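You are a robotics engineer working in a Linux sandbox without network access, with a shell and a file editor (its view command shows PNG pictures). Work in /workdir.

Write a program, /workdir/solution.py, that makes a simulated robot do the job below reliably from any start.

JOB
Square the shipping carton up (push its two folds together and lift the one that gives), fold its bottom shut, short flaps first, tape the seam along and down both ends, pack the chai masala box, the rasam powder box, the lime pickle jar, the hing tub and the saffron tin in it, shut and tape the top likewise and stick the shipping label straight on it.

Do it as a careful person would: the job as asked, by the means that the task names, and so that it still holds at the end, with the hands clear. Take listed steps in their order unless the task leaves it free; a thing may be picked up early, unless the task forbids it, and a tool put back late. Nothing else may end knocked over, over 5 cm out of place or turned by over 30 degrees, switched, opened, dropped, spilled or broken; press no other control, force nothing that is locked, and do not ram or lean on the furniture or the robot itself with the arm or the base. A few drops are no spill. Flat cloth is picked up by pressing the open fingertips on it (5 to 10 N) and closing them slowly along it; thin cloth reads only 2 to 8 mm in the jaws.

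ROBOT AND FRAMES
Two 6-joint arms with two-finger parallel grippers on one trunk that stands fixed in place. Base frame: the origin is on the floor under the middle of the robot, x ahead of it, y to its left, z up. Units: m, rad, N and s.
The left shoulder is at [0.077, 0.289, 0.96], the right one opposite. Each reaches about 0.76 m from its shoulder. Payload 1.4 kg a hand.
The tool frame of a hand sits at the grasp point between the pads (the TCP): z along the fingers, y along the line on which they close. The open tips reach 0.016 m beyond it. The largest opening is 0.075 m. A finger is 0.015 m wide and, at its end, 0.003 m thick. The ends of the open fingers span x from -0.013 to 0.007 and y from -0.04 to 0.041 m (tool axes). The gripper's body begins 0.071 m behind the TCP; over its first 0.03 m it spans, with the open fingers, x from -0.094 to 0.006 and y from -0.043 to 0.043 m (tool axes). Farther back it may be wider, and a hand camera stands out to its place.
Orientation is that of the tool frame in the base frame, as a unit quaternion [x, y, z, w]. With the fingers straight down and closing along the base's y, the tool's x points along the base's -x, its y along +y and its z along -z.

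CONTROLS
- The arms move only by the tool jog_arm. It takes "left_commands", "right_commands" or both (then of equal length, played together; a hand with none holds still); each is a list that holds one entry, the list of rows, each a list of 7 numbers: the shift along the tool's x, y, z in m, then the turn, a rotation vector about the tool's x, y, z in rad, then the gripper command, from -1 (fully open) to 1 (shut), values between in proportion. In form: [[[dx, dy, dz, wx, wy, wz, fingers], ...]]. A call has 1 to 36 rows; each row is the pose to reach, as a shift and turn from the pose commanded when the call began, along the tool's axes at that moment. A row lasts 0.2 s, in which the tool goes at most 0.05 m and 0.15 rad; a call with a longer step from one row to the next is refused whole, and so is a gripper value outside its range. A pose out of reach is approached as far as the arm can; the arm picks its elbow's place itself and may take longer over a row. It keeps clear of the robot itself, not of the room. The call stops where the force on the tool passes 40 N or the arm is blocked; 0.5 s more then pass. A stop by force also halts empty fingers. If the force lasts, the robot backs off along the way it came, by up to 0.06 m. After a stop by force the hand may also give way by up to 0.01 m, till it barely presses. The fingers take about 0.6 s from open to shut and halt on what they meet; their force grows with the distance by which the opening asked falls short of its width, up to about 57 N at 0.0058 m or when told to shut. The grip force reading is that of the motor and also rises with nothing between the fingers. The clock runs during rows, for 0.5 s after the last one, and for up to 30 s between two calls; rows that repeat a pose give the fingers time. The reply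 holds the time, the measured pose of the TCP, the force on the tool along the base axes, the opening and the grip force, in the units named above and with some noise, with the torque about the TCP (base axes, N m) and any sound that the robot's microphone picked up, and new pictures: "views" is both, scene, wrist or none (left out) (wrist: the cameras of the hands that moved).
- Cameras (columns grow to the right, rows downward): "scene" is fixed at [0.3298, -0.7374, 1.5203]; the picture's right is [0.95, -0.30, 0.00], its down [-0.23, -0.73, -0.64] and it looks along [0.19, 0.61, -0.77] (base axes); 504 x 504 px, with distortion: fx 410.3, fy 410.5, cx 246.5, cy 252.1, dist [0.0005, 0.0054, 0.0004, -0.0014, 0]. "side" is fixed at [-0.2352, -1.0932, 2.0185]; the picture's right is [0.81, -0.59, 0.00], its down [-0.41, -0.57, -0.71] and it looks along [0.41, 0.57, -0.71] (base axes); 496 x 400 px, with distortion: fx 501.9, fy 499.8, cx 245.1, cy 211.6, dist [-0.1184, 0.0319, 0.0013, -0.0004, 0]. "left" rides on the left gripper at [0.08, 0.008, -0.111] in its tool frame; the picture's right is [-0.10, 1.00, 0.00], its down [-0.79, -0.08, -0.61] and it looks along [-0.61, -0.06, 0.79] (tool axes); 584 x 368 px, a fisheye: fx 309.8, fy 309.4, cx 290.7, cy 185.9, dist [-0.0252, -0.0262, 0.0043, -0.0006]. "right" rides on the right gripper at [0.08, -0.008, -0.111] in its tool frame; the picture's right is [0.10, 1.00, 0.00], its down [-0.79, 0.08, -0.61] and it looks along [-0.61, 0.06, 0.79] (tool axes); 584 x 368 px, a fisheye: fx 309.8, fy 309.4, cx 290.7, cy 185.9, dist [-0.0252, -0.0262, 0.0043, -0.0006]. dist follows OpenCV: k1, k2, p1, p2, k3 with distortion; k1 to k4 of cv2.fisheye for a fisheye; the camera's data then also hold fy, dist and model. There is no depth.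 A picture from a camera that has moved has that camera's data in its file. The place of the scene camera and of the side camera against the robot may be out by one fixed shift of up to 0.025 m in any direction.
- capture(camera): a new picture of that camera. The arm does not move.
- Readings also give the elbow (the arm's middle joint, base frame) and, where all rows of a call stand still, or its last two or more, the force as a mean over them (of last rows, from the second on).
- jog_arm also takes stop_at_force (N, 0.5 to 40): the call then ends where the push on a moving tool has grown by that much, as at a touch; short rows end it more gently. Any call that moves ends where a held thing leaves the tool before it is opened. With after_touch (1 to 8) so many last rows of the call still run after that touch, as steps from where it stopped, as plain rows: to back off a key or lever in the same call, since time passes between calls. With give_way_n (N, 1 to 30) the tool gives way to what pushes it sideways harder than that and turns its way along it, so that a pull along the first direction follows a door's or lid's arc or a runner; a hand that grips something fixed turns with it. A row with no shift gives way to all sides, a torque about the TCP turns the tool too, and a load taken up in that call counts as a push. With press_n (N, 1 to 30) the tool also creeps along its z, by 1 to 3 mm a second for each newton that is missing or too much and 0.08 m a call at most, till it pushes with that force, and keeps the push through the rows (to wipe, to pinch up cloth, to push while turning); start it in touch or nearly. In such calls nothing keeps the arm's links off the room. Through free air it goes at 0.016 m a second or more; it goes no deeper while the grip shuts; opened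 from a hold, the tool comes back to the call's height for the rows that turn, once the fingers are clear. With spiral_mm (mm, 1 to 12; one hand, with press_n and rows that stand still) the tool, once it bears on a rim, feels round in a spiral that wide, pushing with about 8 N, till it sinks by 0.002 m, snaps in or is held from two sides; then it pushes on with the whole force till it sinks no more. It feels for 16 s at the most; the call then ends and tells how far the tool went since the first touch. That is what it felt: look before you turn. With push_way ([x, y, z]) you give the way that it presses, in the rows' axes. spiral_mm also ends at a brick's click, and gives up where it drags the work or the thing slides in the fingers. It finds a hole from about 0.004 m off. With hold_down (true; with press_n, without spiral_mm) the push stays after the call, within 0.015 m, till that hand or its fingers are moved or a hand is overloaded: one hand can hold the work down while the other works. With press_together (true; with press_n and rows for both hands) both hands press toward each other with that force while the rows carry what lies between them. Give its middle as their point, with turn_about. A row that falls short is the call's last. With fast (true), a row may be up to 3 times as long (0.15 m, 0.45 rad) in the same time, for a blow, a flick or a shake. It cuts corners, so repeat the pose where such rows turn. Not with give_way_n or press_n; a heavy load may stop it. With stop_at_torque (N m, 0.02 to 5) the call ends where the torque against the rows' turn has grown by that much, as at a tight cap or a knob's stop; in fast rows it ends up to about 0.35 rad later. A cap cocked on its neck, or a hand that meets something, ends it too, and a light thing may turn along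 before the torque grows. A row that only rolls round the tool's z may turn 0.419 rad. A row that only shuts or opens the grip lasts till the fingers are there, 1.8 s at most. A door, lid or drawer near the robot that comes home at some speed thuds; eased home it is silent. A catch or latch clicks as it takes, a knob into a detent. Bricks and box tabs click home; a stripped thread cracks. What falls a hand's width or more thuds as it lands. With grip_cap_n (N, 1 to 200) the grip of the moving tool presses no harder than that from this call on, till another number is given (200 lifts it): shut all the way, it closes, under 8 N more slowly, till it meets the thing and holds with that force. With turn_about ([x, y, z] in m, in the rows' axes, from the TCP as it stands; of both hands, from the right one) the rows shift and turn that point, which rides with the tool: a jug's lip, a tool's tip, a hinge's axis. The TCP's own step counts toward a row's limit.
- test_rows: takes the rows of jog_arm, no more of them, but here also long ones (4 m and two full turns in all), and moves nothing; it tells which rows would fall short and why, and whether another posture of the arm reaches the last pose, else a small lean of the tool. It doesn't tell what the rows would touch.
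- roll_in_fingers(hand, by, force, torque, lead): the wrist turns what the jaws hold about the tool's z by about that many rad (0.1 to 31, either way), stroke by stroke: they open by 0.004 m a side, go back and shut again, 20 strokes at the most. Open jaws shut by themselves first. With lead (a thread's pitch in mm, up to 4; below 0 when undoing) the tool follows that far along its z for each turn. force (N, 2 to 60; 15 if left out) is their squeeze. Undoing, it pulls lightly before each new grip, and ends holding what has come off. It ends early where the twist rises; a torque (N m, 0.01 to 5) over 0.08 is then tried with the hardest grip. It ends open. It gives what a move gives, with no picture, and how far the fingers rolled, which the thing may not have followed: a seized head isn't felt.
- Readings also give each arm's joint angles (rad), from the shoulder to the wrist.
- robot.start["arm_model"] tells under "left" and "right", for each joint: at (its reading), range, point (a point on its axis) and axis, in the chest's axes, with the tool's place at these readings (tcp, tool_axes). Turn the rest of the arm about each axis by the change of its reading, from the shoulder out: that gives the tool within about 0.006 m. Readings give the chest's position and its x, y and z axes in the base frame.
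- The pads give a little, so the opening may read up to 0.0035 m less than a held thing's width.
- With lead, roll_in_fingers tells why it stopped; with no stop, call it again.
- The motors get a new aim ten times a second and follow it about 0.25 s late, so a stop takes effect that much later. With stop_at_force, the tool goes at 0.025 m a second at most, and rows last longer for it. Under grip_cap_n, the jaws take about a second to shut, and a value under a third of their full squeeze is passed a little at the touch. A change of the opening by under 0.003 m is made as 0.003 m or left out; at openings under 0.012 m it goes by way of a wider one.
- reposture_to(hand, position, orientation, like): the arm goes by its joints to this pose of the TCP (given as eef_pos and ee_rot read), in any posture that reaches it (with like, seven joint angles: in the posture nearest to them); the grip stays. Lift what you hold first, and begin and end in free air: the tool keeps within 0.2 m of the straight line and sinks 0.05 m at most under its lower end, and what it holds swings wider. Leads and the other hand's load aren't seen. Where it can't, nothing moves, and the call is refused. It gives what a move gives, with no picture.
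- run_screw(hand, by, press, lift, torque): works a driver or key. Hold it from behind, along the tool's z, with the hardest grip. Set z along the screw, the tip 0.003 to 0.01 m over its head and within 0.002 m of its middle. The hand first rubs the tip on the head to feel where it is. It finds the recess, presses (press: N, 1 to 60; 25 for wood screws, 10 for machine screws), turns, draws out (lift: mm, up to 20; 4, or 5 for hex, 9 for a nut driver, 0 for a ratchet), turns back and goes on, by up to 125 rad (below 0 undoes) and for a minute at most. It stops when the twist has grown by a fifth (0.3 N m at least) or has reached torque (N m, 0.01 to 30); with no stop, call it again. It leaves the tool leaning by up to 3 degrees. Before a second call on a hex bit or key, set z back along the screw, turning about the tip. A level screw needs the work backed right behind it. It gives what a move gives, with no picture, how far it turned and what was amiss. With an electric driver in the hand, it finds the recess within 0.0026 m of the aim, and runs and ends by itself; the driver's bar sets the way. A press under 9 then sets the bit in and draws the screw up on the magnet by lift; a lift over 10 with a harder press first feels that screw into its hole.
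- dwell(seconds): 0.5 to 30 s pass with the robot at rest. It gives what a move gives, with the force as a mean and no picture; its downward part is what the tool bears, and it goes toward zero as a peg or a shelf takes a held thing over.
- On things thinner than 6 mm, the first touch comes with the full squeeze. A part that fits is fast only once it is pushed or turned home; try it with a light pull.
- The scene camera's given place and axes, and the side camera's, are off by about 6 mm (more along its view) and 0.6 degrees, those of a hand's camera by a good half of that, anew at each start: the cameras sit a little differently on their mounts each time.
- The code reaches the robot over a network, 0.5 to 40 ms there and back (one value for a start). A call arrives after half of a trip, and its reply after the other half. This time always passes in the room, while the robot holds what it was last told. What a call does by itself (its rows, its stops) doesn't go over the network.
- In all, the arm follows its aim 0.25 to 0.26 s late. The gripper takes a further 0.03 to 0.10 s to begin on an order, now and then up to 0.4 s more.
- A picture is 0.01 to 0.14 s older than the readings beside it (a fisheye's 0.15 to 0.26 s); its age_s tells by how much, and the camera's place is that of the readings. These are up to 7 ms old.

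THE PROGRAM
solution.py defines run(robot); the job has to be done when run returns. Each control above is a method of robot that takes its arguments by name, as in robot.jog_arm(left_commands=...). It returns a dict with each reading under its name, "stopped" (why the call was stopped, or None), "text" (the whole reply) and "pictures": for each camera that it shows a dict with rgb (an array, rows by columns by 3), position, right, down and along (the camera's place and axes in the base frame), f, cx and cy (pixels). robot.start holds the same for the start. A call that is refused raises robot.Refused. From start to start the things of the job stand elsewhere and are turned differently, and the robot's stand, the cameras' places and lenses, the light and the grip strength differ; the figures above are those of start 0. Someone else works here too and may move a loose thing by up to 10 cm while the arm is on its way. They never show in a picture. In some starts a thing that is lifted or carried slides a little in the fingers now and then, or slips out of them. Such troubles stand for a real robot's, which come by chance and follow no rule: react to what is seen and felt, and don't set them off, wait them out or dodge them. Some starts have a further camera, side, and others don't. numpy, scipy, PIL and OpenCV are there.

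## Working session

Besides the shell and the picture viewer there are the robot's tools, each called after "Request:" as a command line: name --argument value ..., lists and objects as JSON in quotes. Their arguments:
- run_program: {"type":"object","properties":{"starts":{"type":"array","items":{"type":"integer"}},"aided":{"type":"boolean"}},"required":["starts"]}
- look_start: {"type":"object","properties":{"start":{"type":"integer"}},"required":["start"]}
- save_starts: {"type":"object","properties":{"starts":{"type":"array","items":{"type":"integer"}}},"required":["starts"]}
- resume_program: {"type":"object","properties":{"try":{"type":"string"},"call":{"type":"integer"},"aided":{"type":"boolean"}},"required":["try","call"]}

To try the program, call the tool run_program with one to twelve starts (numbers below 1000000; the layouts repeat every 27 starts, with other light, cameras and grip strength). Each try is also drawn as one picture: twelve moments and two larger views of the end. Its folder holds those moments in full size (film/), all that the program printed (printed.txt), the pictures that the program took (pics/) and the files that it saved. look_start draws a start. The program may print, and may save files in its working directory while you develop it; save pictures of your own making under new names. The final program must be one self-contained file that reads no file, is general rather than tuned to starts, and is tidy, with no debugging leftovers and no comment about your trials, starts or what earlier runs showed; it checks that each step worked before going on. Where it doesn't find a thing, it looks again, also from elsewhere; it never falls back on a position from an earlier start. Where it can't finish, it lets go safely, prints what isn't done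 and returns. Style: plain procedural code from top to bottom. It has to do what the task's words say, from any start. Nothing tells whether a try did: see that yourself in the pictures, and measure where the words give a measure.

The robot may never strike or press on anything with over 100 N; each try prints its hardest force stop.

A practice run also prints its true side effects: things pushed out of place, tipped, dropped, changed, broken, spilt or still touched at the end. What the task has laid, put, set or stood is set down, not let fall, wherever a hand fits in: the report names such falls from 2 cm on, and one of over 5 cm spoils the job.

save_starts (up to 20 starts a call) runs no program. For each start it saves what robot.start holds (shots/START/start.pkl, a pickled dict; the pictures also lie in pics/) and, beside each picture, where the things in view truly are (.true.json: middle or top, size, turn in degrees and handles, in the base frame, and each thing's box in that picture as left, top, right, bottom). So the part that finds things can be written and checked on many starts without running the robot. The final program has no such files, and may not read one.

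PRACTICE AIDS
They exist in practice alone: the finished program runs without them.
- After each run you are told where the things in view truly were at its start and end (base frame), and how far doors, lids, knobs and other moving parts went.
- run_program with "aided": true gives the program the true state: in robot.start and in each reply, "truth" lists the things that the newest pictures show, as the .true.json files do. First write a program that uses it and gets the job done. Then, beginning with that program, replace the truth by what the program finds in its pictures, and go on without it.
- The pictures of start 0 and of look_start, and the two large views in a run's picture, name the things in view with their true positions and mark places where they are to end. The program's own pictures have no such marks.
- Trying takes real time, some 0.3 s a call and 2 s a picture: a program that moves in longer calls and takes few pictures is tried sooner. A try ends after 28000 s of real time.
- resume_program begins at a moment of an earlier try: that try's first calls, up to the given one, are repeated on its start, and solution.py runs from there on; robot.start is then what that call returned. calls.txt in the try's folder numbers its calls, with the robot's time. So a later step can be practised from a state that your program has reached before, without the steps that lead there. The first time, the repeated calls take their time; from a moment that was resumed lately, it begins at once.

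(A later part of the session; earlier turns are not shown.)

```bash
cd /workdir/src; cat seal.py pack.py
```

```text
from fold import *


def roller_pose(box, u, z, pitch, along=0.0, down=0.0, v=0.0):
    """The right hand's pose with the gun's roller over the seam, nose down by some degrees, and its push."""
    A = rot(Z, box[1])
    R = A @ rot(X, deg(pitch)) @ np.column_stack([-Y, Z, -X])
    return spot(box, v + 0.005, u, z) + R @ (G.grasp[0] - ROLLER), R @ G.grasp[1], 1.0, A @ V(0, along, -down)


def roller_at(box):
    """Where the roller is by the arm's readings: across, along and above the carton."""
    return (fingertip('right') - box[0]) @ rot(Z, box[1])


def rips(ways, **kw):
    """Moves the hands slowly; returns whether tape was heard to come off the roll."""
    G.heard = ''
    go(ways, **{'step': 0.008, 'turn': 0.08, **kw})
    return 'rip' in G.heard


def tack():
    """Tapes the right half of the seam while the left hand holds the long flaps down."""
    box = (G.box.c, G.box.psi)
    for v in (0, 0.012, -0.012, 0.024, -0.024):
        def at(u, z, *push):
            return roller_pose(box, u, z, 85, *push, v=v - 0.005)
        travel({'right': at(-0.1, 0.05)}, pace=0.08)
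        settle('right')
        G.spy.gun('tack')  # dev
        stuck = rips({'right': [at(-0.1, 0.016), at(-0.1, 0.014, 0, 5), at(-0.1, 0.014, 0, 10), at(-0.1, 0.014, 0, 10), at(-0.085, 0.014, 2, 10)]})
        G.spy.gun('tack pressed')  # dev
        stuck = stuck and rips({'right': [at(-0.01, 0.014, 2, 10)]})
        u = -0.01 if stuck else -0.085
        go({'right': [at(u, 0.014, 0, 4), at(u, 0.02), at(u - 0.01, 0.06), at(-0.1, 0.09), at(-0.17, 0.06)]}, step=0.02)
        if stuck:
            go({'left': [hold_pose(box, 0.002, 5), hold_pose(box, 0.004), hold_pose(box, 0.06)]}, step=0.015)
            see_box('left', free=('far', 'near'))
            if min(G.box.flaps['far'], G.box.flaps['near']) < 70:
                raise Trouble('the tape did not hold the flaps')
            set_box(far=90, near=90)
            return v
    raise Trouble('the tape would not stick')


def end_pose(box, v=0.0, gap=0.0, push=0.0, up=0.0):
    """The left hand's shut fingertips on the left end wall."""
    A = rot(Z, box[1])
    return (*tip(spot(box, v, LONG / 2 + 0.005 + gap, up - 0.032), A @ lean(-90, 45, -90)), 1.0, -A @ Y * push)


def gun_clamp(box, off, gap=0.0, push=0.0, up=0.0):
    """The shut carton between the left fingertips and the gun's roller, which are off its middle so as to turn it."""
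    return {'left': end_pose(box, off, gap, push, up), 'right': roller_pose(box, -0.134 - gap, up - 0.04, 85, push, v=-off)}


def finger_clamp(box, off, gap=0.0, push=0.0, up=0.0):
    """The open carton between both hands' fingertips."""
    return {h: clamp_pose(h, spot(box, SIDE[h] * off, 0, up - 0.045), box[1], 85, gap, push) for h in HANDS}


def taping_turn(x):
    """The carton's turn at which the gun reaches both its ends, by how far out it stands."""
    return deg(46 + 200 * (x - 0.43))


def slide_box(clamp, turn=lambda x: 0.0):
    """Slides the carton to the work place and turns it."""
    for attempt in range(4):
        c, psi, goal = G.box.c, G.box.psi, turn(G.work[0])
        if np.abs(c[:2] - G.work).max() < 0.015 + 0.008 * attempt * (2 - G.box.legs) and abs(psi - turn(c[0])) < deg(4 + attempt):
            return
        off = -0.008 * np.sign(goal - psi) * (abs(goal - psi) > deg(8))

        def at(k, *a):
            return clamp((c + (V(*G.work, c[2]) - c) * k, psi + (goal - psi) * k), off, *a)
        travel(at(0, 0.03), grip=1.0, pace=0.08)
        together([at(0), at(0, 0, 2), at(0, 0, 3.5)], step=0.008)
        together([at(k, 0, 3.5) for k in (0.2, 0.4, 0.6, 0.8, 1, 1)], step=0.012, turn=0.07)
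        make_good(at(1, 0, 3.5))
        together([at(1), at(1, 0.025), at(1, 0.03, 0, 0.05)], step=0.015)
        set_box(c=G.work, psi=goal)
        see_box(*(h for h in HANDS if not G.load[h]))


def brace_pose(box, gap=0.0, down=0.0, along=0.0):
    """The left hand astride the far edge, with one pad on the top."""
    R = rot(Z, box[1]) @ lean(-135, 42, -90)
    return spot(box, 0.058, 0.02, 0.002 + gap) - R @ V(0, -0.0375, 0.016), R, -1.0, rot(Z, box[1]) @ V(0, along, -down)


def strip(v):
    """One strip of tape up the right end, along the seam and down the left end, while the left hand holds the carton. Returns whether it is down."""
    box = (G.box.c, G.box.psi)

    def at(*a):
        return roller_pose(box, *a, v=v)

    def leg(s, start, end, pitch, v):
        """Rolls over an end wall, farther to the side each time till the tape sticks."""
        for side in v + V(0, 0.012, -0.012, 0.024, -0.024):
            def wall(u, z, push):
                return {'right': roller_pose(box, s * u, z, pitch, -s * push, v=side), 'left': brace_pose(box, 0, 18, s * push * 0.35)}
            together([wall(0.143, start, 0)], step=0.012)
            G.heard = ''
            together([wall(0.134, start, push) for push in (1, 3.5, 6, 8, 8)] + [wall(0.134, end, 8)] * 2, step=0.006)
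            G.spy.gun('leg')  # dev
            firm = s * roller_at(box)[1] > 0.105
            together([wall(0.134, end, 4), wall(0.136, end, 0), wall(0.144, end, 0)], step=0.008)
            if 'rip' in G.heard or not firm:
                return firm
        return False

    def along():
        go({'right': [at(-0.142, 0.033, 76)]}, step=0.012)
        settle('right', tol=0.004)
        go({'right': [at(-0.098, 0.033, 75), at(-0.094, 0.014, 74), at(-0.094, 0.014, 74, 0, 5), at(-0.094, 0.014, 74, 0, 9)]}, step=0.008)
        for stretch in (((-0.07, 72), (0, 65)), ((0.055, 54), (0.116, 42))):
            G.spy.gun('top')  # dev
            if roller_at(box)[2] < 0.002 or not rips({'right': [at(u, 0.014, pitch, 1, 9) for u, pitch in stretch]}):
                return False
        go({'right': [at(0.116, 0.014, 42, 0, 4), at(0.118, 0.022, 40), at(0.147, 0.022, 40)]}, step=0.008)
        settle('right', tol=0.004)
        return True
    travel({'left': brace_pose(box, 0.03)}, grip=-1.0)
    settle('left')
    G.point['left'] = V(0, -0.0375, 0.016)
    go({'left': [brace_pose(box, 0.002)] + [brace_pose(box, 0, down) for down in (6, 12, 18, 18)]}, step=0.01)
    travel({'right': at(-0.155, -0.036, 84)}, pace=0.08)
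    settle('right')
    G.spy.gun('strip')  # dev
    laid = leg(-1, -0.036, -0.005, 84, v + 0.003) and along() and leg(1, -0.012, -0.038, 40, v - 0.004)
    u = roller_at(box)[1]
    u, pitch = u + 0.012 * np.sign(u), np.interp(u, (-0.14, 0.14), (80, 48))
    go({'right': [(*aim('right'), 1.0, 0 * Z), at(u, max(-0.03, roller_at(box)[2] + 0.01), pitch), at(u, 0.09, max(70, pitch))]}, step=0.015)
    go({'left': [brace_pose(box, 0, 12), brace_pose(box, 0, 6), brace_pose(box), brace_pose(box, 0.04)]}, step=0.02)
    unload('left')
    travel({'left': LOOKOUT['left']})
    go({'right': [at(min(u, 0), 0.07, 70), at(-0.15, 0.06, 70)]}, step=0.025)
    log('   laid', laid)  # dev
    see_box('left')
    return laid


def seal():
    """Tapes the seam that is on top; for that the carton is turned so that the gun reaches both ends."""
    def work():
        fetch_gun()
        if not tacked:
            tacked.append(tack())
        if not any(laid):
            slide_box(gun_clamp, taping_turn)
            laid.append(strip(tacked[0]))
        if any(laid) and G.box.legs:
            slide_box(gun_clamp)
        lay_gun(G.rack)
    tacked, laid = [], []
    for _ in range(3):
        with_gun(work)
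        if any(laid):
            return
    raise Trouble('the tape is not down all along')


def clamp_pose(h, p, psi, turn, gap=0.0, squeeze=0.0):
    """Shut fingertips on an end wall, on an axis through p that the carton can swing round; the hand is turned about that axis."""
    A, s = rot(Z, psi), SIDE[h]
    R = A @ rot(Y, deg(turn - (60 if h == 'left' else 75))) @ lean(-90 * s, *((55 - turn / 8, 0) if h == 'left' else (45, 180)))
    return (*tip(p + A @ Y * s * (0.128 + gap), R), 1.0, -s * squeeze * A @ Y)


def flip():
    """Turns the carton over: held off its middle, it swings round as it is lifted, and is set down on its taped bottom."""
    def at(p, psi, *a):
        return {h: clamp_pose(h, p, psi, *a) for h in HANDS}

    def over(dx, z, *a):
        return at(V(G.work[0] + dx, G.work[1], TABLE + z), 0.0, *a)
    box = see_box(*HANDS)
    p = spot(box, -0.012, 0, -RIM - 0.036)
    travel(at(p, box[1], 0, 0.026), grip=1.0)
    settle(*HANDS)
    together([at(p, box[1], 0, 0, squeeze) for squeeze in (0, 2, 5, 10, 10)], step=0.008)
    together([over(0, 0.14, 0, 0, 10)] + [over(0, 0.175, 0, 0, 10)] * 6 + [over(0, 0.175, 45, 0, 10)] * 2 + [over(0, 0.175, 85, 0, 10)] * 3, step=0.008)
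    together([over(0, 0.13, 85, 0, 10), over(0.02, 0.11, 85, 0, 10), over(0.02, 0.085, 85, 0, 10)], step=0.008)
    together([over(0.02, 0.085, 85, 0, 5), over(0.02, 0.085, 85), over(0.02, 0.1, 85, 0.03)], step=0.008)
    set_box(c=G.work - (0.02, 0), psi=0.0, skew=0.0, legs=False, **dict.fromkeys(SIDES, 0))
    see_box(*HANDS)
    if G.box.sure < 0.9:
        raise Trouble('the carton did not come to stand on its bottom')
    slide_box(finger_clamp)
from seal import *

# Places in the carton, in the order they are filled: across, along it by the hand's tilt, and the goods that go there.
FAR_END, NEAR_END = {45: -0.086, 41: -0.086, 49: -0.086}, {18: 0.066, 13: 0.074, 8: 0.078, 24: 0.056, 30: 0.043}
SLOTS = [(0.032, FAR_END, ('saffron tin', 'hing tub')), (-0.03, FAR_END, ('saffron tin', 'hing tub')), (0.0, {30: -0.033, 26: -0.03, 34: -0.036, 38: -0.04}, ('lime pickle jar',)),
         (0.03, NEAR_END, ('chai masala box', 'rasam powder box')), (-0.03, NEAR_END, ('chai masala box', 'rasam powder box'))]


def way_in(name, v, u, turn, tilt):
    """The left hand's way down into the open carton with one of the goods, as steep as its reach allows."""
    box = (G.box.c, G.box.psi)
    p = spot(box, v, u, TABLE + 0.012 + GOODS[name][2] - 0.012 - box[0][2])
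    middle = rot(Z, box[1]) @ V(-0.6 * v, np.clip(u, -0.07, 0.07) - u, 0)

    def steep(p):
        return p, lean(turn, next((t for t in range(tilt, 76, 2) if solve('left', p, lean(turn, t))[1] > 0.2), 76))
    return [steep(p + middle + Z * 0.2), steep(p + middle + Z * 0.11), (p + middle * 0.7 + Z * 0.05, lean(turn, tilt)), (p, lean(turn, tilt))]


def pack_one(name, v, tilts):
    """Puts one of the goods at a place in the carton; returns whether it could be taken for that."""
    def ease(turn, tilt, width):
        return merit('left', way_in(name, v, tilts[tilt], turn, tilt)[1:], (), ('table', name), width + 0.012)

    def choose(x):
        ways = {}
        for grasp in grasps(name, x, tilts, True):
            ways.setdefault(grasp[2], grasp)
        turns = math.degrees(G.box.psi) - 90 + V(0, 5, -5, 10, -10, 15, -15, 20)
        best = max(((min(ease(turn, g[2], g[3]), g[0] + 0.005), turn, g) for g in ways.values() for turn in turns), key=lambda e: e[0], default=None)
        if best: log('   slot', name, round(best[0], 3), round(best[1]), np.round(best[2], 3))  # dev
        G.turn_in = best and best[1]
        return best and best[2]

    def ways():
        way = way_in(name, v, tilts[G.carried[2]], G.turn_in, G.carried[2])
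        return way, way[-2::-1]
    return bring(name, choose, ways)


def pack():
    """Packs the goods, the far end of the carton first."""
    left, G.needed = list(GOODS), np.zeros((0, 4))
    for v, tilts, kinds in SLOTS:
        names, moved = [name for name in kinds if name in left], []
        while not (done := next((name for name in names if pack_one(name, v, tilts)), None)):
            others = sorted(set(left) - set(names), key=lambda name: np.linalg.norm((G.at[name] - G.at[names[0]])[:2]))
            moved.append(next((name for name in names + others if name not in moved and park(name, tilts if name in names else ())), None))
            if moved[-1] is None:
                raise Trouble(f'the {names[0]} cannot be reached')
        left.remove(done)
        see_box('right')
    for name in GOODS:
        del G.blocks[name]


def laying_pose(way, u, z, tilt=72, grip=1.0):
    """The left hand's pose with the label's free end over the far long flap; way is (turn against the label, tilt, roll) of its pinch."""
    return tip(spot((G.box.c, G.box.psi), 0.042, u, z), lean(math.degrees(G.box.psi) - 90 + way[0], tilt, way[2]), grip)


def take_label():
    """Pinches the label's free end and draws it off the feeder; returns the way it is held."""
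    for _ in range(4):
        x = G.at['label']

        def at(way, back, up, grip=1.0):
            return tip(placed(x, V(-0.037 - back, 0, 0.075 + up)), lean(math.degrees(x[2]) + way[0], *way[1:]), grip)

        def ease(way):
            poses = [at(way, 0, 0), at(way, 0.05, 0), at(way, 0.09, 0.09), laying_pose(way, 0.02, 0.085, 76), laying_pose(way, 0.14, 0.04)]
            return merit('left', poses, ('feeder', 'label'), (), 0.024) - 3e-4 * abs(way[0])
        way = max(((twist, tilt, roll) for twist in (0, -10, 10, -20, 20, -30) for tilt in (78, 70) for roll in (90, -90)), key=ease)
        travel({'left': at(way, 0.05, 0.004)}, grip=0.35)
        settle('left')
        seen = find_label([snap(n) for n in ('left', *G.watchers)], (x[0] - 0.02, x[0] + 0.02, x[1] - 0.02, x[1] + 0.02))
        if seen is not None and np.linalg.norm((seen - x)[:2]) < 0.02:
            go({'left': [at(way, 0, 0, 0.35)]}, step=0.008)
            settle('left')
            fingers('left', 1.0)
            log('   pinch label', way, G.r['left_width'], G.r['left_grasp_force'])  # dev
            if pinched('left'):
                go({'left': [at(way, 0.02, 0.012)]}, step=0.005)
                go({'left': [at(way, 0.06, 0.04), at(way, 0.09, 0.09)]}, step=0.01)
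                del G.blocks['label']
                return way
            go({'left': [at(way, 0, 0, 0.35), at(way, 0.05, 0.004, 0.35)]}, step=0.012)
        find('label')
    raise Trouble('the label could not be taken')


def stick_label():
    """Lays the label lengthwise on the far long flap and dabs it down."""
    box = see_box(*HANDS)
    find('label')
    way = take_label()

    def at(*a, **kw):
        return laying_pose(way, *a, **kw)

    def dab(u, z, down=0.0, v=0.042):
        return (*tip(spot(box, v, u, z), rot(Z, box[1]) @ lean(-10, 25, -80)), 1.0, -Z * down)
    G.held['left'] = np.array([(0, 0.05 * np.sign(way[2]), 0.09, 0.04)])
    travel({'left': at(0.05, 0.1, 76)})
    unload('left')
    go({'left': [at(0.02, 0.085, 76)]}, step=0.015)
    settle('left')
    go({'left': [at(0.02, 0.055, 76), at(0.028, 0.04, 76), at(0.035, 0.022, 74), at(0.037, 0.01)]}, step=0.008)
    travel({'right': dab(-0.04, 0.05)}, grip=1.0)
    settle('right')
    go({'right': [dab(-0.04, 0.002), dab(-0.04, 0.002, 8), dab(-0.04, 0.002, 8)]}, step=0.008)
    go({'left': [at(0.037, 0.012, grip=0.75)] * 3 + [at(0.055, 0.014, grip=0.75), at(0.08, 0.018, grip=0.75)]}, step=0.005)
    go({'left': [at(0.14, 0.04, grip=0.75)]}, step=0.015)
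    go({'right': [dab(-0.04, 0.002, 3), dab(-0.04, 0.02)]})
    travel({'left': LOOKOUT['left']}, grip=-1.0)
    for u in (-0.015, 0.015, 0.042):
        go({'right': [dab(u, 0.02), dab(u, 0.002), dab(u, 0.002, 7), dab(u, 0.002, 7), dab(u, 0.002, 2), dab(u, 0.02)]}, step=0.012)
    go({'right': [dab(0.042, 0.06)]})
```

```bash
cd /workdir; cat src/harness.py; cat tools/build.py; cat tools/m.py
```

```text
import pickle, glob, time, os, traceback
def wrap(a,per=360): return (a+per/2)%per-per/2
class Spy:
    """Development harness: wraps the robot, logs to log.txt, keeps the truth apart from the program."""
    def __init__(s,robot,n=0):
        s.robot,s.n,s.T,s.seen,s.t,s.watch,s.fr,s.last=robot,n,{},{},0,False,None,''; s.loud=s.pics=False; s.Refused=robot.Refused; s.f=open('log.txt','a'); s.start=s.take(robot.start); s.k=n
    def take(s,r):
        r=dict(r); t=r.pop('truth',None) or []
        for x in (t.get('things',t) if isinstance(t,dict) else t): s.T[x['name']]=x; s.seen[x['name']]=s.n
        s.t=r.get('t',s.t); return r
    def say(s,*a):
        s.f.write(f'[{s.n} {s.t:.0f}s] '+' '.join(f'{x:.4g}' if isinstance(x,float) else str(x) for x in a)+'\n'); s.f.flush()
    def __getattr__(s,name):
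        fn=getattr(s.robot,name)
        def call(**kw):
            if s.pics and name=='jog_arm' and 'views' not in kw: kw['views']='scene'
            r=fn(**kw); s.n+=1
            r=s.take(r)
            known=('stops so far','t:','left_','right_','chest','left joints','right joints')
            extra=[l for l in r['text'].split('\n') if l.strip() and not l.startswith(known)] if name!='capture' else []
            if extra or r.get('stopped'): s.say('   >>',' | '.join(extra)[:130],*((r['left_force'],r['right_force']) if r.get('stopped') else ()))
            if s.watch and name=='jog_arm':
                st=s.state()
                if st!=s.last or s.loud: s.say('     ~',st,*((r['left_force'],r['right_force']) if s.loud else ()))
                s.last=st
            return r
        return call
    def fresh(s,n,age=6): return s.T.get(n) if s.n-s.seen.get(n,-99)<=age else None
    def state(s,age=0):
        C='shipping carton'; out=[f"{n[16:].replace(' flap','').replace(' bottom','B').replace(' top','T').replace(' wall','W')}={t['now']:.0f}" for n,t in sorted(s.T.items()) if 'now' in t and s.fresh(n,age) and ('wall' in n and 'left' in n and abs(t['now']-90)>2.5 or 'flap' in n and abs(t['now'])>2.5 and abs(t['now']-90)>.6)]
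        t=s.fresh(C,age)
        return ' '.join(out)+(f" {t['centre']} yaw {t['yaw']:.0f}"+(f" tilt {t['tilt']}" if t['tilt']!=90 else '') if t else '')
    def true_flat(s):
        b,l=s.T['shipping carton back wall'],s.T['shipping carton left wall']
        u=unit((V(*l['centre'])-V(*b['centre']))*V(1,1,0)); c=V(*b['centre'])+u*0.085
        return V(c[0],c[1],math.atan2(u[1],u[0])-math.pi/2)
    def framed(s,flat):
        try: s.fr=(s.true_flat(),V(*flat)); s.say('frame off',((s.fr[1]-s.fr[0])[:2]*1e3).round(),round(wrap(math.degrees(s.fr[1][2]-s.fr[0][2])),1))
        except KeyError: s.fr=(np.zeros(3),np.zeros(3))
    def to(s,p,yaw=0):
        tf,fl=s.fr; d=deg(wrap(math.degrees(fl[2]-tf[2])))
        return V(*(fl[:2]+(rot(Z,d)@V(p[0]-tf[0],p[1]-tf[1],0))[:2]),p[2] if len(p)>2 else 0),yaw+math.degrees(d)
    def thing(s,name):
        t=s.fresh({'gun':'red tape gun','label':'shipping label'}.get(name,name),12)
        if not t: return
        p,y=s.to(t['centre'],t['yaw']); x=G.at[name]
        s.say('     err',name,((x[:2]-p[:2])*1e3).round(),'' if name in GOODS and GOODS[name][3] else round(wrap(math.degrees(x[2])-y-(90 if name=='label' else 0),360 if name in('gun','label') else 180)),'tilt',t['tilt'])
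    def keep(s,kind,cams,**d):
        pickle.dump(dict(d,cams=[slim(c) for c in cams],cast=G.cast,level=G.level,T={k:v for k,v in s.T.items() if s.fresh(k)},fr=s.fr),open(f'd_{kind}_{s.n:03d}.pkl','wb'))
    def true_box(s):
        w={k:s.fresh('shipping carton'+k) for k in (' left wall',' right wall','',' back wall')}; P={k:s.to(t['centre'])[0] for k,t in w.items() if t}
        c=(P[' left wall']+P[' right wall'])/2 if ' left wall' in P and ' right wall' in P else (P['']+P[' back wall'])/2 if '' in P and ' back wall' in P else None
        t=w[''] or w[' back wall']
        return c,(wrap(s.to(t['centre'],t['yaw'])[1]+90,180) if t else None)
    def box(s,cams,best,free):
        n=best[0]; c,psi=s.true_box() if s.T else (None,None)
        s.say('   box',n['c'][:2].round(3),round(math.degrees(n['psi'])),*(f"{k}={math.degrees(n[k]) if k=='skew' else n[k]:.0f}" for k in free),f'{best[1]:.2f}/{best[2]:.2f}',
              'err',c is not None and ((n['c']-c)[:2]*1e3).round(),psi is not None and round(math.degrees(n['psi'])-psi),'|',s.state(6).split(' [')[0])
        s.keep('box',cams,best=best,free=free)
    def lying(s,cams,x,pure,cover):
        c,_=s.true_box() if s.T else (None,None)
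        s.say('   lying',x[:2].round(3),np.degrees(x[2:]).round(),f'{pure:.2f}/{cover:.2f}','err',c is not None and ((x[:2]-c[:2])*1e3).round(),'|',s.state(6)); s.keep('lying',cams,x=x)
    def flat(s,cams,x,pure,cover):
        try: t=s.true_flat(); p,y=s.to(t,math.degrees(t[2])); e=(((x-p)[:2]*1e3).round(),round(wrap(math.degrees(x[2])-y)))
        except KeyError: e=''
        s.say('   flat',x[:2].round(3),round(math.degrees(x[2])),f'{pure:.2f}/{cover:.2f}','err',*e)
    def gun(s,tag):
        if not s.T: return
        if not s.fresh('red tape gun',0): snap('scene')
        t=s.fresh('red tape gun',0)
        if not t: return
        p,R=pose('right'); Rg=R@G.grasp[1].T; o=p-Rg@G.grasp[0]; A=rot(Z,G.box.psi)
        s.say('     gun',tag,'true-model vuz',(A.T@(s.to(t['centre'])[0]-o)*1e3).round(),'tilt',t['tilt'],round(math.degrees(math.acos(Rg[2,2]))),'roller',(A.T@(fingertip('right')-G.box.c)*1e3).round())
def slim(cam): return {k:v for k,v in cam.items() if k in('p','R','f','c','k','fish','rgb','name','arms')}
def ckpt(name):
    d={k:v for k,v in G.__dict__.items() if k not in('robot','say','spy')}; d['_spy']={k:getattr(G.spy,k) for k in ('n','T','seen','fr')}
    pickle.dump(d,open(f'ck_{name}.pkl','wb')); log('== ckpt',name,'call',G.spy.n,time.strftime('%H:%M:%S'),f'cpu {time.process_time():.0f}')
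def devrun(robot,last=99,src=None,first=0,watch=(),pics=(),loud=False,ck=None,exp=None):
    spy=Spy(robot); spy.loud=loud
    if src:
        d=pickle.load(open(glob.glob(f'/workdir/runs/{src}/ck_{ck or first}.pkl')[0],'rb')); spy.__dict__.update(d.pop('_spy')); G.__dict__.update(d); G.robot=spy
    else: begin(spy)
    G.say,G.spy=spy.say,spy
    try:
        if exp: spy.watch=bool(watch); exp()
        for i,(name,step) in enumerate(STEPS):
            if first<=i<=last:
                log('==',i,name); spy.watch=i in watch; spy.pics=i in pics; step(); ckpt(i+1)
    except Trouble as e: log('TROUBLE',e)
    except Exception: log('CRASH',traceback.format_exc())
def state(tag,box=None):
    box=box or (G.box.c,G.box.psi); A=rot(Z,box[1]); c,psi=G.spy.true_box()
    log('  ',tag,*(f"{h[0]} at {((fingertip(h)-box[0])@A*1e3).round()} F {(V(*G.r[h+'_force'])@A).round()}" for h in HANDS),'box',c is not None and ((c-box[0])@A*1e3)[:2].round(),psi is not None and round(psi-math.degrees(box[1]),1),G.spy.T['shipping carton']['tilt'])
#!/usr/bin/env python
"""build.py final | build.py 'devrun args'  -> solution.py ; always writes tools/built.py (dev, importable)"""
import sys,re
ORDER='geo motion space vision calib things carton scene handling erect fold seal pack job'.split()
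def join(dev):
    imports,body=[],[]
    for m in ORDER+['harness']*dev:
        out=[]
        for l in open(f'/workdir/src/{m}.py').read().split('\n'):
            if re.match(r'from (%s) import \*'%'|'.join(ORDER),l): continue
            if re.match(r'(import|from) \S+',l): imports.append(l); continue
            if l.rstrip().endswith('# dev') and not dev: continue
            out.append(l)
        body.append('\n'.join(out).strip('\n'))
    std=sorted({l for l in imports if re.match(r'(import|from) (math|re|types|itertools|pickle)',l)},key=lambda l:(l[0]=='f',l)); rest=sorted(set(imports)-set(std),key=lambda l:(l[0]=='f',l))
    head=open('/workdir/src/head.txt').read()
    return re.sub(r'\n{4,}','\n\n\n',head+'\n'.join(std)+'\n\n'+'\n'.join(rest)+'\n\n'+'\n\n\n'.join(body)+'\n')
open('/workdir/tools/built.py','w').write(join(True))
if len(sys.argv)>1:
    open('/workdir/solution.py','w').write(join(False) if sys.argv[1]=='final' else join(True)+(open(sys.argv[2]).read() if len(sys.argv)>2 else '')+f'\ndef run(robot):\n    devrun(robot,{sys.argv[1]})\n')
#!/usr/bin/env python
# m.py cols spec... ; spec = glob[:x0,y0,x1,y1][:scale]  (last run, or RUN)
import sys,glob,os,cv2,numpy as np
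d=sorted(glob.glob('/workdir/runs/'+os.environ.get('RUN','')+'*'))[-1]
if os.path.exists('/workdir/v/a.png'): os.remove('/workdir/v/a.png')
ims=[]
for s in sys.argv[2:]:
    g,*o=s.split(':'); sc=1; box=None
    for e in o:
        if ',' in e: box=list(map(int,e.split(',')))
        else: sc=float(e)
    for f in sorted(glob.glob(g if g[0]=='/' else f'{d}/pics/{g}.png')):
        im=cv2.imread(f)
        if box: im=im[box[1]:box[3],box[0]:box[2]]
        im=cv2.resize(im,None,fx=sc,fy=sc,interpolation=cv2.INTER_CUBIC if sc>1 else cv2.INTER_AREA)
        cv2.putText(im,os.path.basename(f)[:-4],(2,12),0,.4,(0,255,255),1); ims.append(im)
n=int(sys.argv[1]); rows=[]
for i in range(0,len(ims),n):
    H=max(m.shape[0] for m in ims[i:i+n]); rows.append(np.hstack([np.pad(m,((0,H-m.shape[0]),(0,0),(0,0))) for m in ims[i:i+n]]))
W=max(r.shape[1] for r in rows); a=np.vstack([np.pad(r,((0,0),(0,W-r.shape[1]),(0,0))) for r in rows])
cv2.imwrite('/workdir/v/a.png',a); print(len(ims),a.shape)
```

```bash
cd /workdir; awk '/== ckpt 4/{f=1} f' runs/098_start0/log.txt | grep -v "! eased" | cut -c1-200 | head -90
```

```text
[182 328s] == ckpt 4 call 182 15:45:40 cpu 11
[182 328s] == 4 taping the bottom
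[189 341s]    gun at hover [-0.     0.01   0.006] 0.994 0.8235
[189 341s]      err gun [-0.  1.] 0 tilt 0
[193 346s]    gripped gun 0.0219 56.9
[198 358s]      gun tack true-model vuz [-11.   2.  -6.] tilt 87 91 roller [  5. -98.  59.]
[199 361s]      gun tack pressed true-model vuz [-11.   2.  -5.] tilt 84 88 roller [-11. -72.  18.]
[203 367s]      gun tack true-model vuz [-11.   2.  -7.] tilt 87 92 roller [  19. -101.   65.]
[204 370s]      gun tack pressed true-model vuz [-10.   2.  -5.] tilt 84 89 roller [  2. -71.  18.]
[208 376s]      gun tack true-model vuz [-11.   2.  -6.] tilt 86 91 roller [  -6. -101.   57.]
[209 379s]      gun tack pressed true-model vuz [-11.   1.  -5.] tilt 84 88 roller [-22. -73.  18.]
[213 386s]      gun tack true-model vuz [-11.   1.  -6.] tilt 87 92 roller [  30. -101.   63.]
[214 388s]    >> heard: rip
[214 388s]      gun tack pressed true-model vuz [-11.   2.  -5.] tilt 84 88 roller [ 13. -68.  18.]
[215 391s]    >> heard: rip, rip
[216 394s]    >> heard: snap
[221 400s]    box [ 0.461 -0.112] 4 far=99 near=86 1.00/0.97 err [-3.  5.] -2 | 
[224 410s]    short of [-5. -5.  1.] [-3. -5. -1.]
[225 411s]    short of [-1. -2.  2.] [ 3. -1. -2.]
[230 416s]    box [ 0.445 -0.13 ] 47 0.99/0.97 err [-0.  3.] 1 | 
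[237 427s]      gun strip true-model vuz [-12.   1.  -7.] tilt 86 90 roller [  32. -159.  -33.]
[239 431s]      gun leg true-model vuz [-11.  -3.  -5.] tilt 87 92 roller [  42. -120.   16.]
[242 437s]      gun leg true-model vuz [-11.  -2.  -5.] tilt 88 92 roller [  55. -113.   20.]
[245 443s]    >> heard: rip, rip
[245 443s]      gun leg true-model vuz [-12.  -3.  -6.] tilt 87 92 roller [  26. -125.   13.]
[250 451s]    >> heard: rip
[250 451s]      gun top true-model vuz [-11.   1.  -3.] tilt 86 90 roller [ 24. -92.  18.]
[251 455s]    >> heard: rip, rip, rip
[251 455s]      gun top true-model vuz [-10.   0.  -4.] tilt 86 89 roller [26.  5. 18.]
[252 459s]    >> right hand out of reach, approached as far as the arm can: row 18 (row 18: the arm would meet the other arm; short by 0.007 m and 
[254 461s]    >> right hand out of reach, approached as far as the arm can: row 2 (row 2: the arm would meet the other arm; short by 0.004 m and 0.
[256 462s]    >> right hand out of reach, approached as far as the arm can: row 1 (row 1: the arm would meet the other arm; short by 0.005 m and 0.
[258 464s]    >> right hand out of reach, approached as far as the arm can: row 1 (row 1: the arm would meet the other arm; short by 0.007 m and 0.
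[259 465s]      gun leg true-model vuz [-11.   0.  -7.] tilt 86 90 roller [29. 87. 20.]
[260 465s]    >> right hand out of reach, approached as far as the arm can: row 1 (row 1: the arm would meet the other arm; short by 0.006 m and 0.
[265 477s]    >> heard: snap
[265 477s]    laid False
[268 477s]    box [ 0.444 -0.13 ] 48 0.99/0.97 err [-0.  3.] 1 | 
[276 495s]      err gun [-5. -7.] -5 tilt 0
[282 498s]    gun at hover [0.006 0.008 0.096] 0.9942 0.8177
[282 498s]      err gun [1. 1.] 0 tilt 0
[286 503s]    gripped gun 0.0219 57.1
[295 522s]      gun strip true-model vuz [ 1.  3. -1.] tilt 89 90 roller [  27. -157.  -35.]
[297 526s]      gun leg true-model vuz [ 1. -3. -0.] tilt 88 88 roller [  25. -129.  -11.]
[300 533s]      gun leg true-model vuz [ 1. -3. -1.] tilt 88 88 roller [  37. -130.  -13.]
[303 539s]      gun leg true-model vuz [ 0. -4. -0.] tilt 88 88 roller [  12. -128.  -13.]
[306 545s]      gun leg true-model vuz [ 0. -3. -1.] tilt 88 88 roller [  48. -130.  -15.]
[309 551s]    >> heard: rip, rip
[309 551s]      gun leg true-model vuz [ 1. -4. -0.] tilt 88 88 roller [  -2. -127.  -14.]
[314 559s]      gun top true-model vuz [3. 3. 1.] tilt 90 90 roller [ 26. -91.  12.]
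[315 563s]    >> heard: snap
[319 572s]    laid False
[322 572s]    box [ 0.441 -0.13 ] 46 0.99/0.97 err [0. 3.] 2 | 
[329 586s]      err gun [-5. -3.] -4 tilt 0
[335 589s]    gun at hover [0.008 0.002 0.097] 0.9913 0.8438
[335 589s]      err gun [ 3. -1.] 1 tilt 0
[339 594s]    gripped gun 0.0219 57
[347 610s]      gun strip true-model vuz [-1.  1. -5.] tilt 89 90 roller [  29. -159.  -40.]
[349 615s]      gun leg true-model vuz [-2. -3. -4.] tilt 88 88 roller [  23. -129.  -13.]
[352 620s]      gun leg true-model vuz [-1. -3. -4.] tilt 88 88 roller [  36. -129.  -12.]
[355 626s]      gun leg true-model vuz [-1. -3. -3.] tilt 88 88 roller [  12. -128.  -14.]
[358 633s]      gun leg true-model vuz [-1. -3. -4.] tilt 88 88 roller [  48. -129.  -16.]
[361 639s]    >> heard: rip
[361 639s]      gun leg true-model vuz [-1. -4. -4.] tilt 88 88 roller [  -1. -127.  -14.]
[362 640s]    >> heard: rip
[365 646s]      gun top true-model vuz [ 0.  1. -2.] tilt 90 90 roller [ 27. -91.  15.]
[366 650s]    >> heard: snap
[370 659s]    laid False
[373 659s]    box [ 0.439 -0.128] 45 0.99/0.97 err [0. 3.] 1 | 
[380 672s]      err gun [-10.  -6.] -1 tilt 0
[380 672s] TROUBLE the tape is not down all along
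```

```bash
cd /workdir; awk '/== ckpt 4/{f=1} f' runs/098_start1/log.txt | grep -v "! eased" | cut -c1-170 | head -50; echo ------; awk '/== ckpt 4/{f=1} f' runs/098_start3/log.txt | grep -v "! eased" | cut -c1-170 | head -60
```

```text
[189 331s] == ckpt 4 call 189 15:45:48 cpu 11
[189 331s] == 4 taping the bottom
[196 343s]    gun at hover [-0.009  0.008 -0.015] 0.9948 0.9022
[196 343s]      err gun [-8. -2.] 0 tilt 0
[209 366s]    found gun [ 0.4399 -0.6766  0.5772] 0.97 0.87
[215 374s]    gun at hover [-0.008 -0.001 -0.037] 0.9921 0.9428
[215 374s]      err gun [-9. -3.] 0 tilt 0
[227 394s]    found gun [ 0.4381 -0.6815  0.8798] 0.98 0.86
[233 403s]    gun at hover [-0.004  0.    -0.028] 0.9879 0.8493
[233 403s]      err gun [-6. -3.] 0 tilt 0
[245 419s]    found gun [ 0.4348 -0.6962  1.2147] 0.98 0.87
[251 428s]    gun at hover [-0.006  0.    -0.017] 0.9888 0.7966
[251 428s]      err gun [-8. -3.] 1 tilt 0
[263 445s]    found gun [ 0.4422 -0.7141  1.3264] 0.98 0.89
[269 454s]    gun at hover [-0.006  0.001 -0.008] 0.9905 0.7611
[269 454s]      err gun [-8. -4.] 1 tilt 0
[281 471s]    found gun [ 0.4574 -0.7326  1.3778] 0.97 0.89
[287 481s]    gun at hover [-0.006  0.    -0.007] 0.9895 0.7213
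[287 481s]      err gun [-8. -4.] 1 tilt 0
[299 498s]    found gun [ 0.464  -0.7391  1.4151] 0.97 0.86
[305 508s]    gun at hover [-0.004  0.003 -0.016] 0.9904 0.5454
[305 508s]      err gun [-6. -4.] 0 tilt 0
[317 526s]    found gun [ 0.4851 -0.7426  1.3892] 0.97 0.85
[317 526s] TROUBLE the tape gun could not be picked up
------
[253 417s] == ckpt 4 call 253 15:46:59 cpu 15
[253 417s] == 4 taping the bottom
[260 430s]    gun at hover [-0.011  0.016  0.006] 0.9956 0.8335
[260 430s]      err gun [-1.  2.] 0 tilt 0
[272 450s]    found gun [ 0.4318 -0.6484  0.5843] 0.98 0.87
[278 457s]    gun at hover [ 0.001  0.001 -0.007] 0.9948 0.8488
[278 457s]      err gun [-1.  1.] 1 tilt 0
[291 479s]    found gun [ 0.4465 -0.6542  0.7187] 0.98 0.86
[297 487s]    gun at hover [ 0.001 -0.001 -0.014] 0.9841 0.87
[297 487s]      err gun [-0. -0.] 0 tilt 0
[301 492s]    gripped gun 0.0218 54.9
[309 502s]      err gun [  1. -12.] 0 tilt 0
[315 510s]    gun at hover [-0.001  0.013  0.015] 0.9972 0.7979
[315 510s]      err gun [0. 1.] 0 tilt 0
[327 530s]    found gun [ 0.4436 -0.6466  0.6234] 0.98 0.87
[333 537s]    gun at hover [-0.    -0.    -0.022] 0.9895 0.9557
[333 537s]      err gun [-2.  1.] 0 tilt 0
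[345 556s]    found gun [ 0.4514 -0.6502  0.8262] 0.98 0.86
[351 564s]    gun at hover [ 0.001 -0.001 -0.014] 0.9857 0.8559
[351 564s]      err gun [ 0. -0.] 0 tilt 0
[355 570s]    gripped gun 0.0218 55.1
[363 580s]      err gun [  1. -10.] 0 tilt 0
[369 588s]    gun at hover [-0.001  0.011 -0.002] 0.9978 0.7955
[369 588s]      err gun [-0.  1.] 0 tilt 0
[381 608s]    found gun [ 0.4422 -0.648   0.6563] 0.98 0.86
[387 616s]    gun at hover [ 0.001 -0.001 -0.015] 0.98 0.9479
[387 616s]      err gun [-1.  0.] 0 tilt 0
[399 635s]    found gun [ 0.4381 -0.6517  0.9887] 0.98 0.87
[405 643s]    gun at hover [ 0.001 -0.001 -0.014] 0.9891 0.8542
[405 643s]      err gun [-1.  0.] 1 tilt 0
[409 648s]    gripped gun 0.0218 55.3
[417 659s]      err gun [  2. -11.] 0 tilt 0
[417 659s] TROUBLE the tape gun lies out of reach
```

```bash
cd /workdir; cat src/vision.py
```

```text
from space import *
from scipy.ndimage import map_coordinates
from scipy.optimize import least_squares

LONG, WIDE, FLAP, CARD = 0.24, 0.17, 0.085, 0.004


def snap(name):
    """A new picture, with the balls of the white arm links and of what the right hand holds, which hide things."""
    G.r = {**G.r, **G.robot.capture(camera=name)}
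    arms = {h: np.column_stack(whole(h, joints(h))) for h in HANDS}
    return dict(view(name), arms=np.vstack([arms['left'][-9:], arms['right'][-9:], arms['right'][-12 - len(G.held['right']):-12]]))


def unhidden(cam):
    """One where a picture is not covered by the arms, else zero."""
    mask = np.ones(cam['rgb'].shape[:2], np.float32)
    for ball in cam.get('arms', ()):
        ray = ball[:3] - cam['p']
        if ray @ cam['R'][:, 2] > ball[3] + 0.03:
            rim = drum(0, 0, ball[3] * 1.1, 0, 0) @ frame(ray, cam['R'][:, 1]).T
            cv2.fillConvexPoly(mask, cv2.convexHull(np.clip(project(cam, ball[:3] + rim), -3e3, 3e3).astype(np.int32)), 0)
    return mask


def cuboid(x0, x1, y0, y1, z0, z1):
    return np.array([(x, y, z) for x in (x0, x1) for y in (y0, y1) for z in (z0, z1)])


def drum(x, y, r, z0, z1):
    return np.array([(x + r * math.cos(a), y + r * math.sin(a), z) for a in np.arange(16) * math.pi / 8 for z in (z0, z1)])


def learn_cast(cam):
    """The camera's colour cast, taken from the grey table top."""
    P = np.array([[x, y, TABLE] for x in np.arange(0.34, 0.8, 0.01) for y in np.arange(-0.7, 0.36, 0.01)])
    px = project(cam, P)
    im = cv2.GaussianBlur(cam['rgb'].astype(np.float32), (0, 0), 1.5)
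    px = px[in_view(cam, px, 5)].astype(int)
    c = np.log(im[px[:, 1], px[:, 0]] + 4)
    d = np.stack([c[:, 0] - c[:, 1], c[:, 2] - c[:, 1]], 1)[(c[:, 1] > math.log(80)) & (c[:, 1] < math.log(195))]
    d = d[(d[:, 0] - d[:, 1] < 0.33) & (np.abs(d) < 0.25).all(1)]
    m = np.median(d, 0)
    m = np.median(d[np.abs(d - m).max(1) < 0.05], 0)
    G.cast[cam['name']] = np.exp(-V(m[0], 0, m[1])).astype(np.float32)


def in_view(cam, px, border):
    H, W = cam['rgb'].shape[:2]
    return (px[..., 0] > border) & (px[..., 0] < W - 1 - border) & (px[..., 1] > border) & (px[..., 1] < H - 1 - border)


def brown(cam):
    """Adds white-balanced colour maps to a view; returns red minus blue, which is about zero on the table."""
    if 'brown' not in cam:
        im = cv2.GaussianBlur(cam['rgb'].astype(np.float32), (0, 0), 0.7) * G.cast[cam['name']]
        lg = np.log(im + 4)
        cam.update(im=im, brown=im[..., 0] - im[..., 2], rb=lg[..., 0] - lg[..., 2], rg=lg[..., 0] - lg[..., 1])
    return cam['brown']


def is_card(rb, rg):
    return (rb > 0.32) & (rb < 0.9) & (rg > 0.09) & (rg < 0.36) & (rg < 0.62 * rb)


def sample(img, px):
    return map_coordinates(img, [px[..., 1], px[..., 0]], order=1, mode='nearest')


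def flat_edges(m=(0.136, 0.132, 0.003, 0.003)):
    """Outline of the flat carton's upper face: points, edge directions, outward directions (x to the top, y to the left fold)."""
    lo, sh, g1, g2 = m
    def z(y):
        return 0.0139 - max(0.0, y - 0.035) * 0.035
    segs = []
    for s in (-1, 1):
        segs += [((s * lo, -0.205 + g1), (s * lo, 0.035 - g1), s * X), ((s * sh, 0.035 + g2), (s * sh, 0.205 - g2), s * X),
                 ((s * 0.053, -0.205 + g1), (s * lo, -0.205 + g1), -Y), ((s * 0.05, 0.205 - g2), (s * sh, 0.205 - g2), Y)]
    segs += [((-0.049, -0.205), (0.049, -0.205), -Y), ((-0.045, 0.205), (0.045, 0.205), Y)]
    P, D, N = [], [], []
    for (a, b, n), k in zip(segs, [14, 10, 6, 6] * 2 + [6, 6]):
        a, b = V(*a, z(a[1])), V(*b, z(b[1]))
        for t in (np.arange(k) + 0.5) / k:
            P.append(a + (b - a) * t)
            D.append(unit(b - a))
            N.append(n)
    return np.array(P), np.array(D), np.array(N)


def find_edges(cam, P, D, N, reach):
    """Searches across each projected edge for the step from card to something else."""
    f = brown(cam)
    px = project(cam, P)
    t = project(cam, P + D * 0.002) - px
    n = np.stack([t[:, 1], -t[:, 0]], 1) / (np.linalg.norm(t, axis=1, keepdims=True) + 1e-9)
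    n *= np.sign(((project(cam, P + N * 0.002) - px) * n).sum(1) + 1e-12)[:, None]
    s = np.arange(-reach - 4, reach + 4.01, 0.5)
    Q = px[:, None] + n[:, None] * s[None, :, None]
    v = sample(f, Q)
    g = v[:, :-4] - v[:, 4:]
    k = np.arange(8, len(s) - 8)
    inner, outer = Q[:, k - 6], Q[:, k + 8]
    rb, rg = sample(cam['rb'], inner), sample(cam['rg'], inner)
    card = is_card(rb, rg)
    score = g[:, k - 2] * card * (1 - 0.4 * np.abs(s[k]) / (reach + 1))
    best = score.argmax(1)
    i, j = np.arange(len(P)), k[best] - 2
    a, b, c = g[i, j - 1], g[i, j], g[i, j + 1]
    off = s[k[best]] + 0.25 * np.clip((a - c) / np.minimum(a - 2 * b + c, -1e-6), -2, 2)
    hit = px + n * off[:, None]
    inside = sample(f, hit - n * 3)
    far = sample(cam['im'][..., 1], hit + n * 7)
    ok = (score[i, best] > 0.2 * inside) & (inside > 18) & (far > 0.42 * sample(cam['im'][..., 1], hit - n * 3))
    ok &= in_view(cam, hit, 4) & (((P - cam['p']) @ cam['R'][:, 2]) > 0.02)
    return ok, hit, n


def ground(x0, x1, y0, y1, z, cell):
    xs, ys = np.arange(x0, x1, cell), np.arange(y0, y1, cell)
    return np.stack([*np.meshgrid(xs, ys, indexing='ij'), np.full((len(xs), len(ys)), z)], -1)


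def find_flat(cams):
    """Place (x, y, turn) of the flat carton from whole pictures, or None."""
    P = ground(0.1, 0.95, -0.7, 0.3, TABLE + 0.012, 0.005)
    vote = np.zeros(P.shape[:2], np.float32)
    for cam in cams:
        brown(cam)
        px = project(cam, P)
        rb, rg, g = sample(cam['rb'], px), sample(cam['rg'], px), sample(cam['im'][..., 1], px)
        vote += in_view(cam, px, 2) * (g > 60) * (is_card(rb, rg) * 1.0 - (np.abs(rb) < 0.15) * (g < 200))
    k = np.arange(-56, 57) * 0.005
    a, b = np.meshgrid(k, k, indexing='ij')
    best = (0, None)
    for t in np.radians(np.arange(-90, 90, 2)):
        u, v = np.abs(a * math.cos(t) + b * math.sin(t)), np.abs(b * math.cos(t) - a * math.sin(t))
        inner, outer = (u < 0.134) & (v < 0.204), (u < 0.164) & (v < 0.234)
        score = cv2.filter2D(vote, -1, (inner * 2.0 - outer).astype(np.float32) / outer.sum(), borderType=cv2.BORDER_CONSTANT)
        i = np.unravel_index(score.argmax(), score.shape)
        if score[i] > best[0]:
            best = (score[i], V(*P[i][:2], t))
    return best[1] if best[0] > 0.35 * len(cams) else None


def slot_side(cam, flat):
    """Positive if the dark slots between the flaps lie on the side where the model has them."""
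    def dark(y):
        P = np.array([[[s * u, y + d, 0.012] for d in np.arange(-0.014, 0.0141, 0.001)] for s in (-1, 1) for u in np.linspace(0.062, 0.122, 7)])
        px = project(cam, V(*flat[:2], TABLE) + P @ rot(Z, flat[2]).T)
        g, ok = sample(cam['im'][..., 1], px), is_card(sample(cam['rb'], px), sample(cam['rg'], px)) & in_view(cam, px, 2)
        return ((1 - g.min(1) / np.median(g, 1)) * (ok[:, 0] & ok[:, -1])).sum()
    return dark(0.035) - dark(-0.035)


def nudged(cam, x):
    return dict(cam, p=cam['p'] + x[:3], R=turned(x[3:6]) @ cam['R'])


def sight_flat(cam, flat, reaches=(36, 28, 18, 10, 5, 3)):
    """The camera's place in the flat carton's frame, with the root of its information matrix, or None."""
    brown(cam)
    P, D, N = flat_edges()
    A = rot(Z, flat[2])
    cam, x = dict(cam, p=A.T @ (cam['p'] - V(*flat[:2], TABLE)), R=A.T @ cam['R']), np.zeros(6)
    for reach in reaches:
        ok, hit, n = find_edges(nudged(cam, x), P, D, N, reach)
        if ok.sum() < 25:
            return None
        fit = least_squares(lambda x: np.r_[((project(nudged(cam, x), P[ok]) - hit[ok]) * n[ok]).sum(1), x * reach / V(.2, .2, .2, 1, 1, 1)],
                            x, loss='cauchy', f_scale=max(0.4, reach / 8), max_nfev=12)
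        x = fit.x
    good = np.abs(fit.fun[:-6]) < 1.0
    if good.sum() < 40 or good.mean() < 0.75:
        return None
    cam = nudged(cam, x)
    keep = np.nonzero(ok)[0][good]
    J = np.stack([((project(nudged(cam, e * 1e-5), P[keep]) - project(cam, P[keep])) * n[keep]).sum(1) / 1e-5 for e in np.eye(6)], 1)
    cov = np.linalg.inv(J.T @ J + np.eye(6)) * 1.5 ** 2 + np.diag(V(.0008, .0008, .0008, .002, .002, .002) ** 2)
    return cam['p'], cam['R'], np.linalg.cholesky(np.linalg.inv(cov)).T


def finger_tip(cams):
    """Picture place of the shut fingertips; only the gripper is dark in all of a hand's pictures."""
    g = np.percentile([c['rgb'][110:200, 250:335].astype(np.float32).mean(2) for c in cams], 70, axis=0)
    g = cv2.resize(g, None, fx=4, fy=4, interpolation=cv2.INTER_LINEAR)
    body = g < (np.median(g[300:, 140:200]) + np.median(g[:60])) / 2
    n, lab = cv2.connectedComponents(body.astype(np.uint8))
    body = lab == np.bincount(lab[-1][lab[-1] > 0]).argmax()
    top = int(np.argmax(body.sum(1) >= 16))
    return V(250 + (np.nonzero(body[top + 6:top + 18])[1].mean() + 0.5) / 4 - 0.5, 110 + top / 4 - 0.5)


def adjust(shots, tips, flat):
    """Fits both arms' unknowns and the carton's place to the hand cameras' sightings of the flat carton."""
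    def misfit(x):
        A, c = rot(Z, x[46]), V(x[44], x[45], TABLE)
        out = []
        for i, h in enumerate(HANDS):
            arm = x[22 * i:22 * i + 22]
            sag_of = np.r_[0, arm[6:10], 0]
            for s in shots:
                if s['name'] == h and s['seen']:
                    p, R = eye(h, *place_of(h, s['q'] + arm[:6] + sag_of * s['weight'] - BACKLASH * s['way'], arm), arm)
                    out.append(s['seen'][2] @ np.r_[A.T @ (p - c) - s['seen'][0], cv2.Rodrigues(A.T @ R @ s['seen'][1].T)[0].ravel()])
            p, R = eye(h, np.zeros(3), np.eye(3), arm)
            out.append((project(dict(tips[h][0], p=p, R=R), V(0.0055, 0, 0.016)) - tips[h][1]) / 1.0)
            out.append((arm - ARM_MEAN) / ARM_SPREAD)
            out.append((place_of(h, usual[h] + arm[:6] + sag_of * load[h], arm)[0] - fk(h, usual[h])[0]) / 0.005)
        return np.concatenate(out)
    usual = {h: ik(h, root(h) * V(1, 0.5, 0) + V(0.36, 0, 0.85), lean(0, 15))[0] for h in HANDS}
    load = {h: weight(h, usual[h]) for h in HANDS}
    for s in shots:
        s['weight'] = weight(s['name'], s['q'])
    fit = least_squares(misfit, np.r_[G.arm['left'], G.arm['right'], flat], loss='soft_l1', f_scale=2.0, x_scale=np.r_[ARM_SPREAD, ARM_SPREAD, .01, .01, .02], max_nfev=10)
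    G.arm = {'left': fit.x[:22], 'right': fit.x[22:44]}
    for s in shots:
        s['p'], s['R'] = eye(s['name'], *place_of(s['name'], s['q'] + unseen(s['name'], s['q'], s['way'], G.arm[s['name']])))
    return fit.x[44:], math.sqrt((fit.fun ** 2).mean())
```

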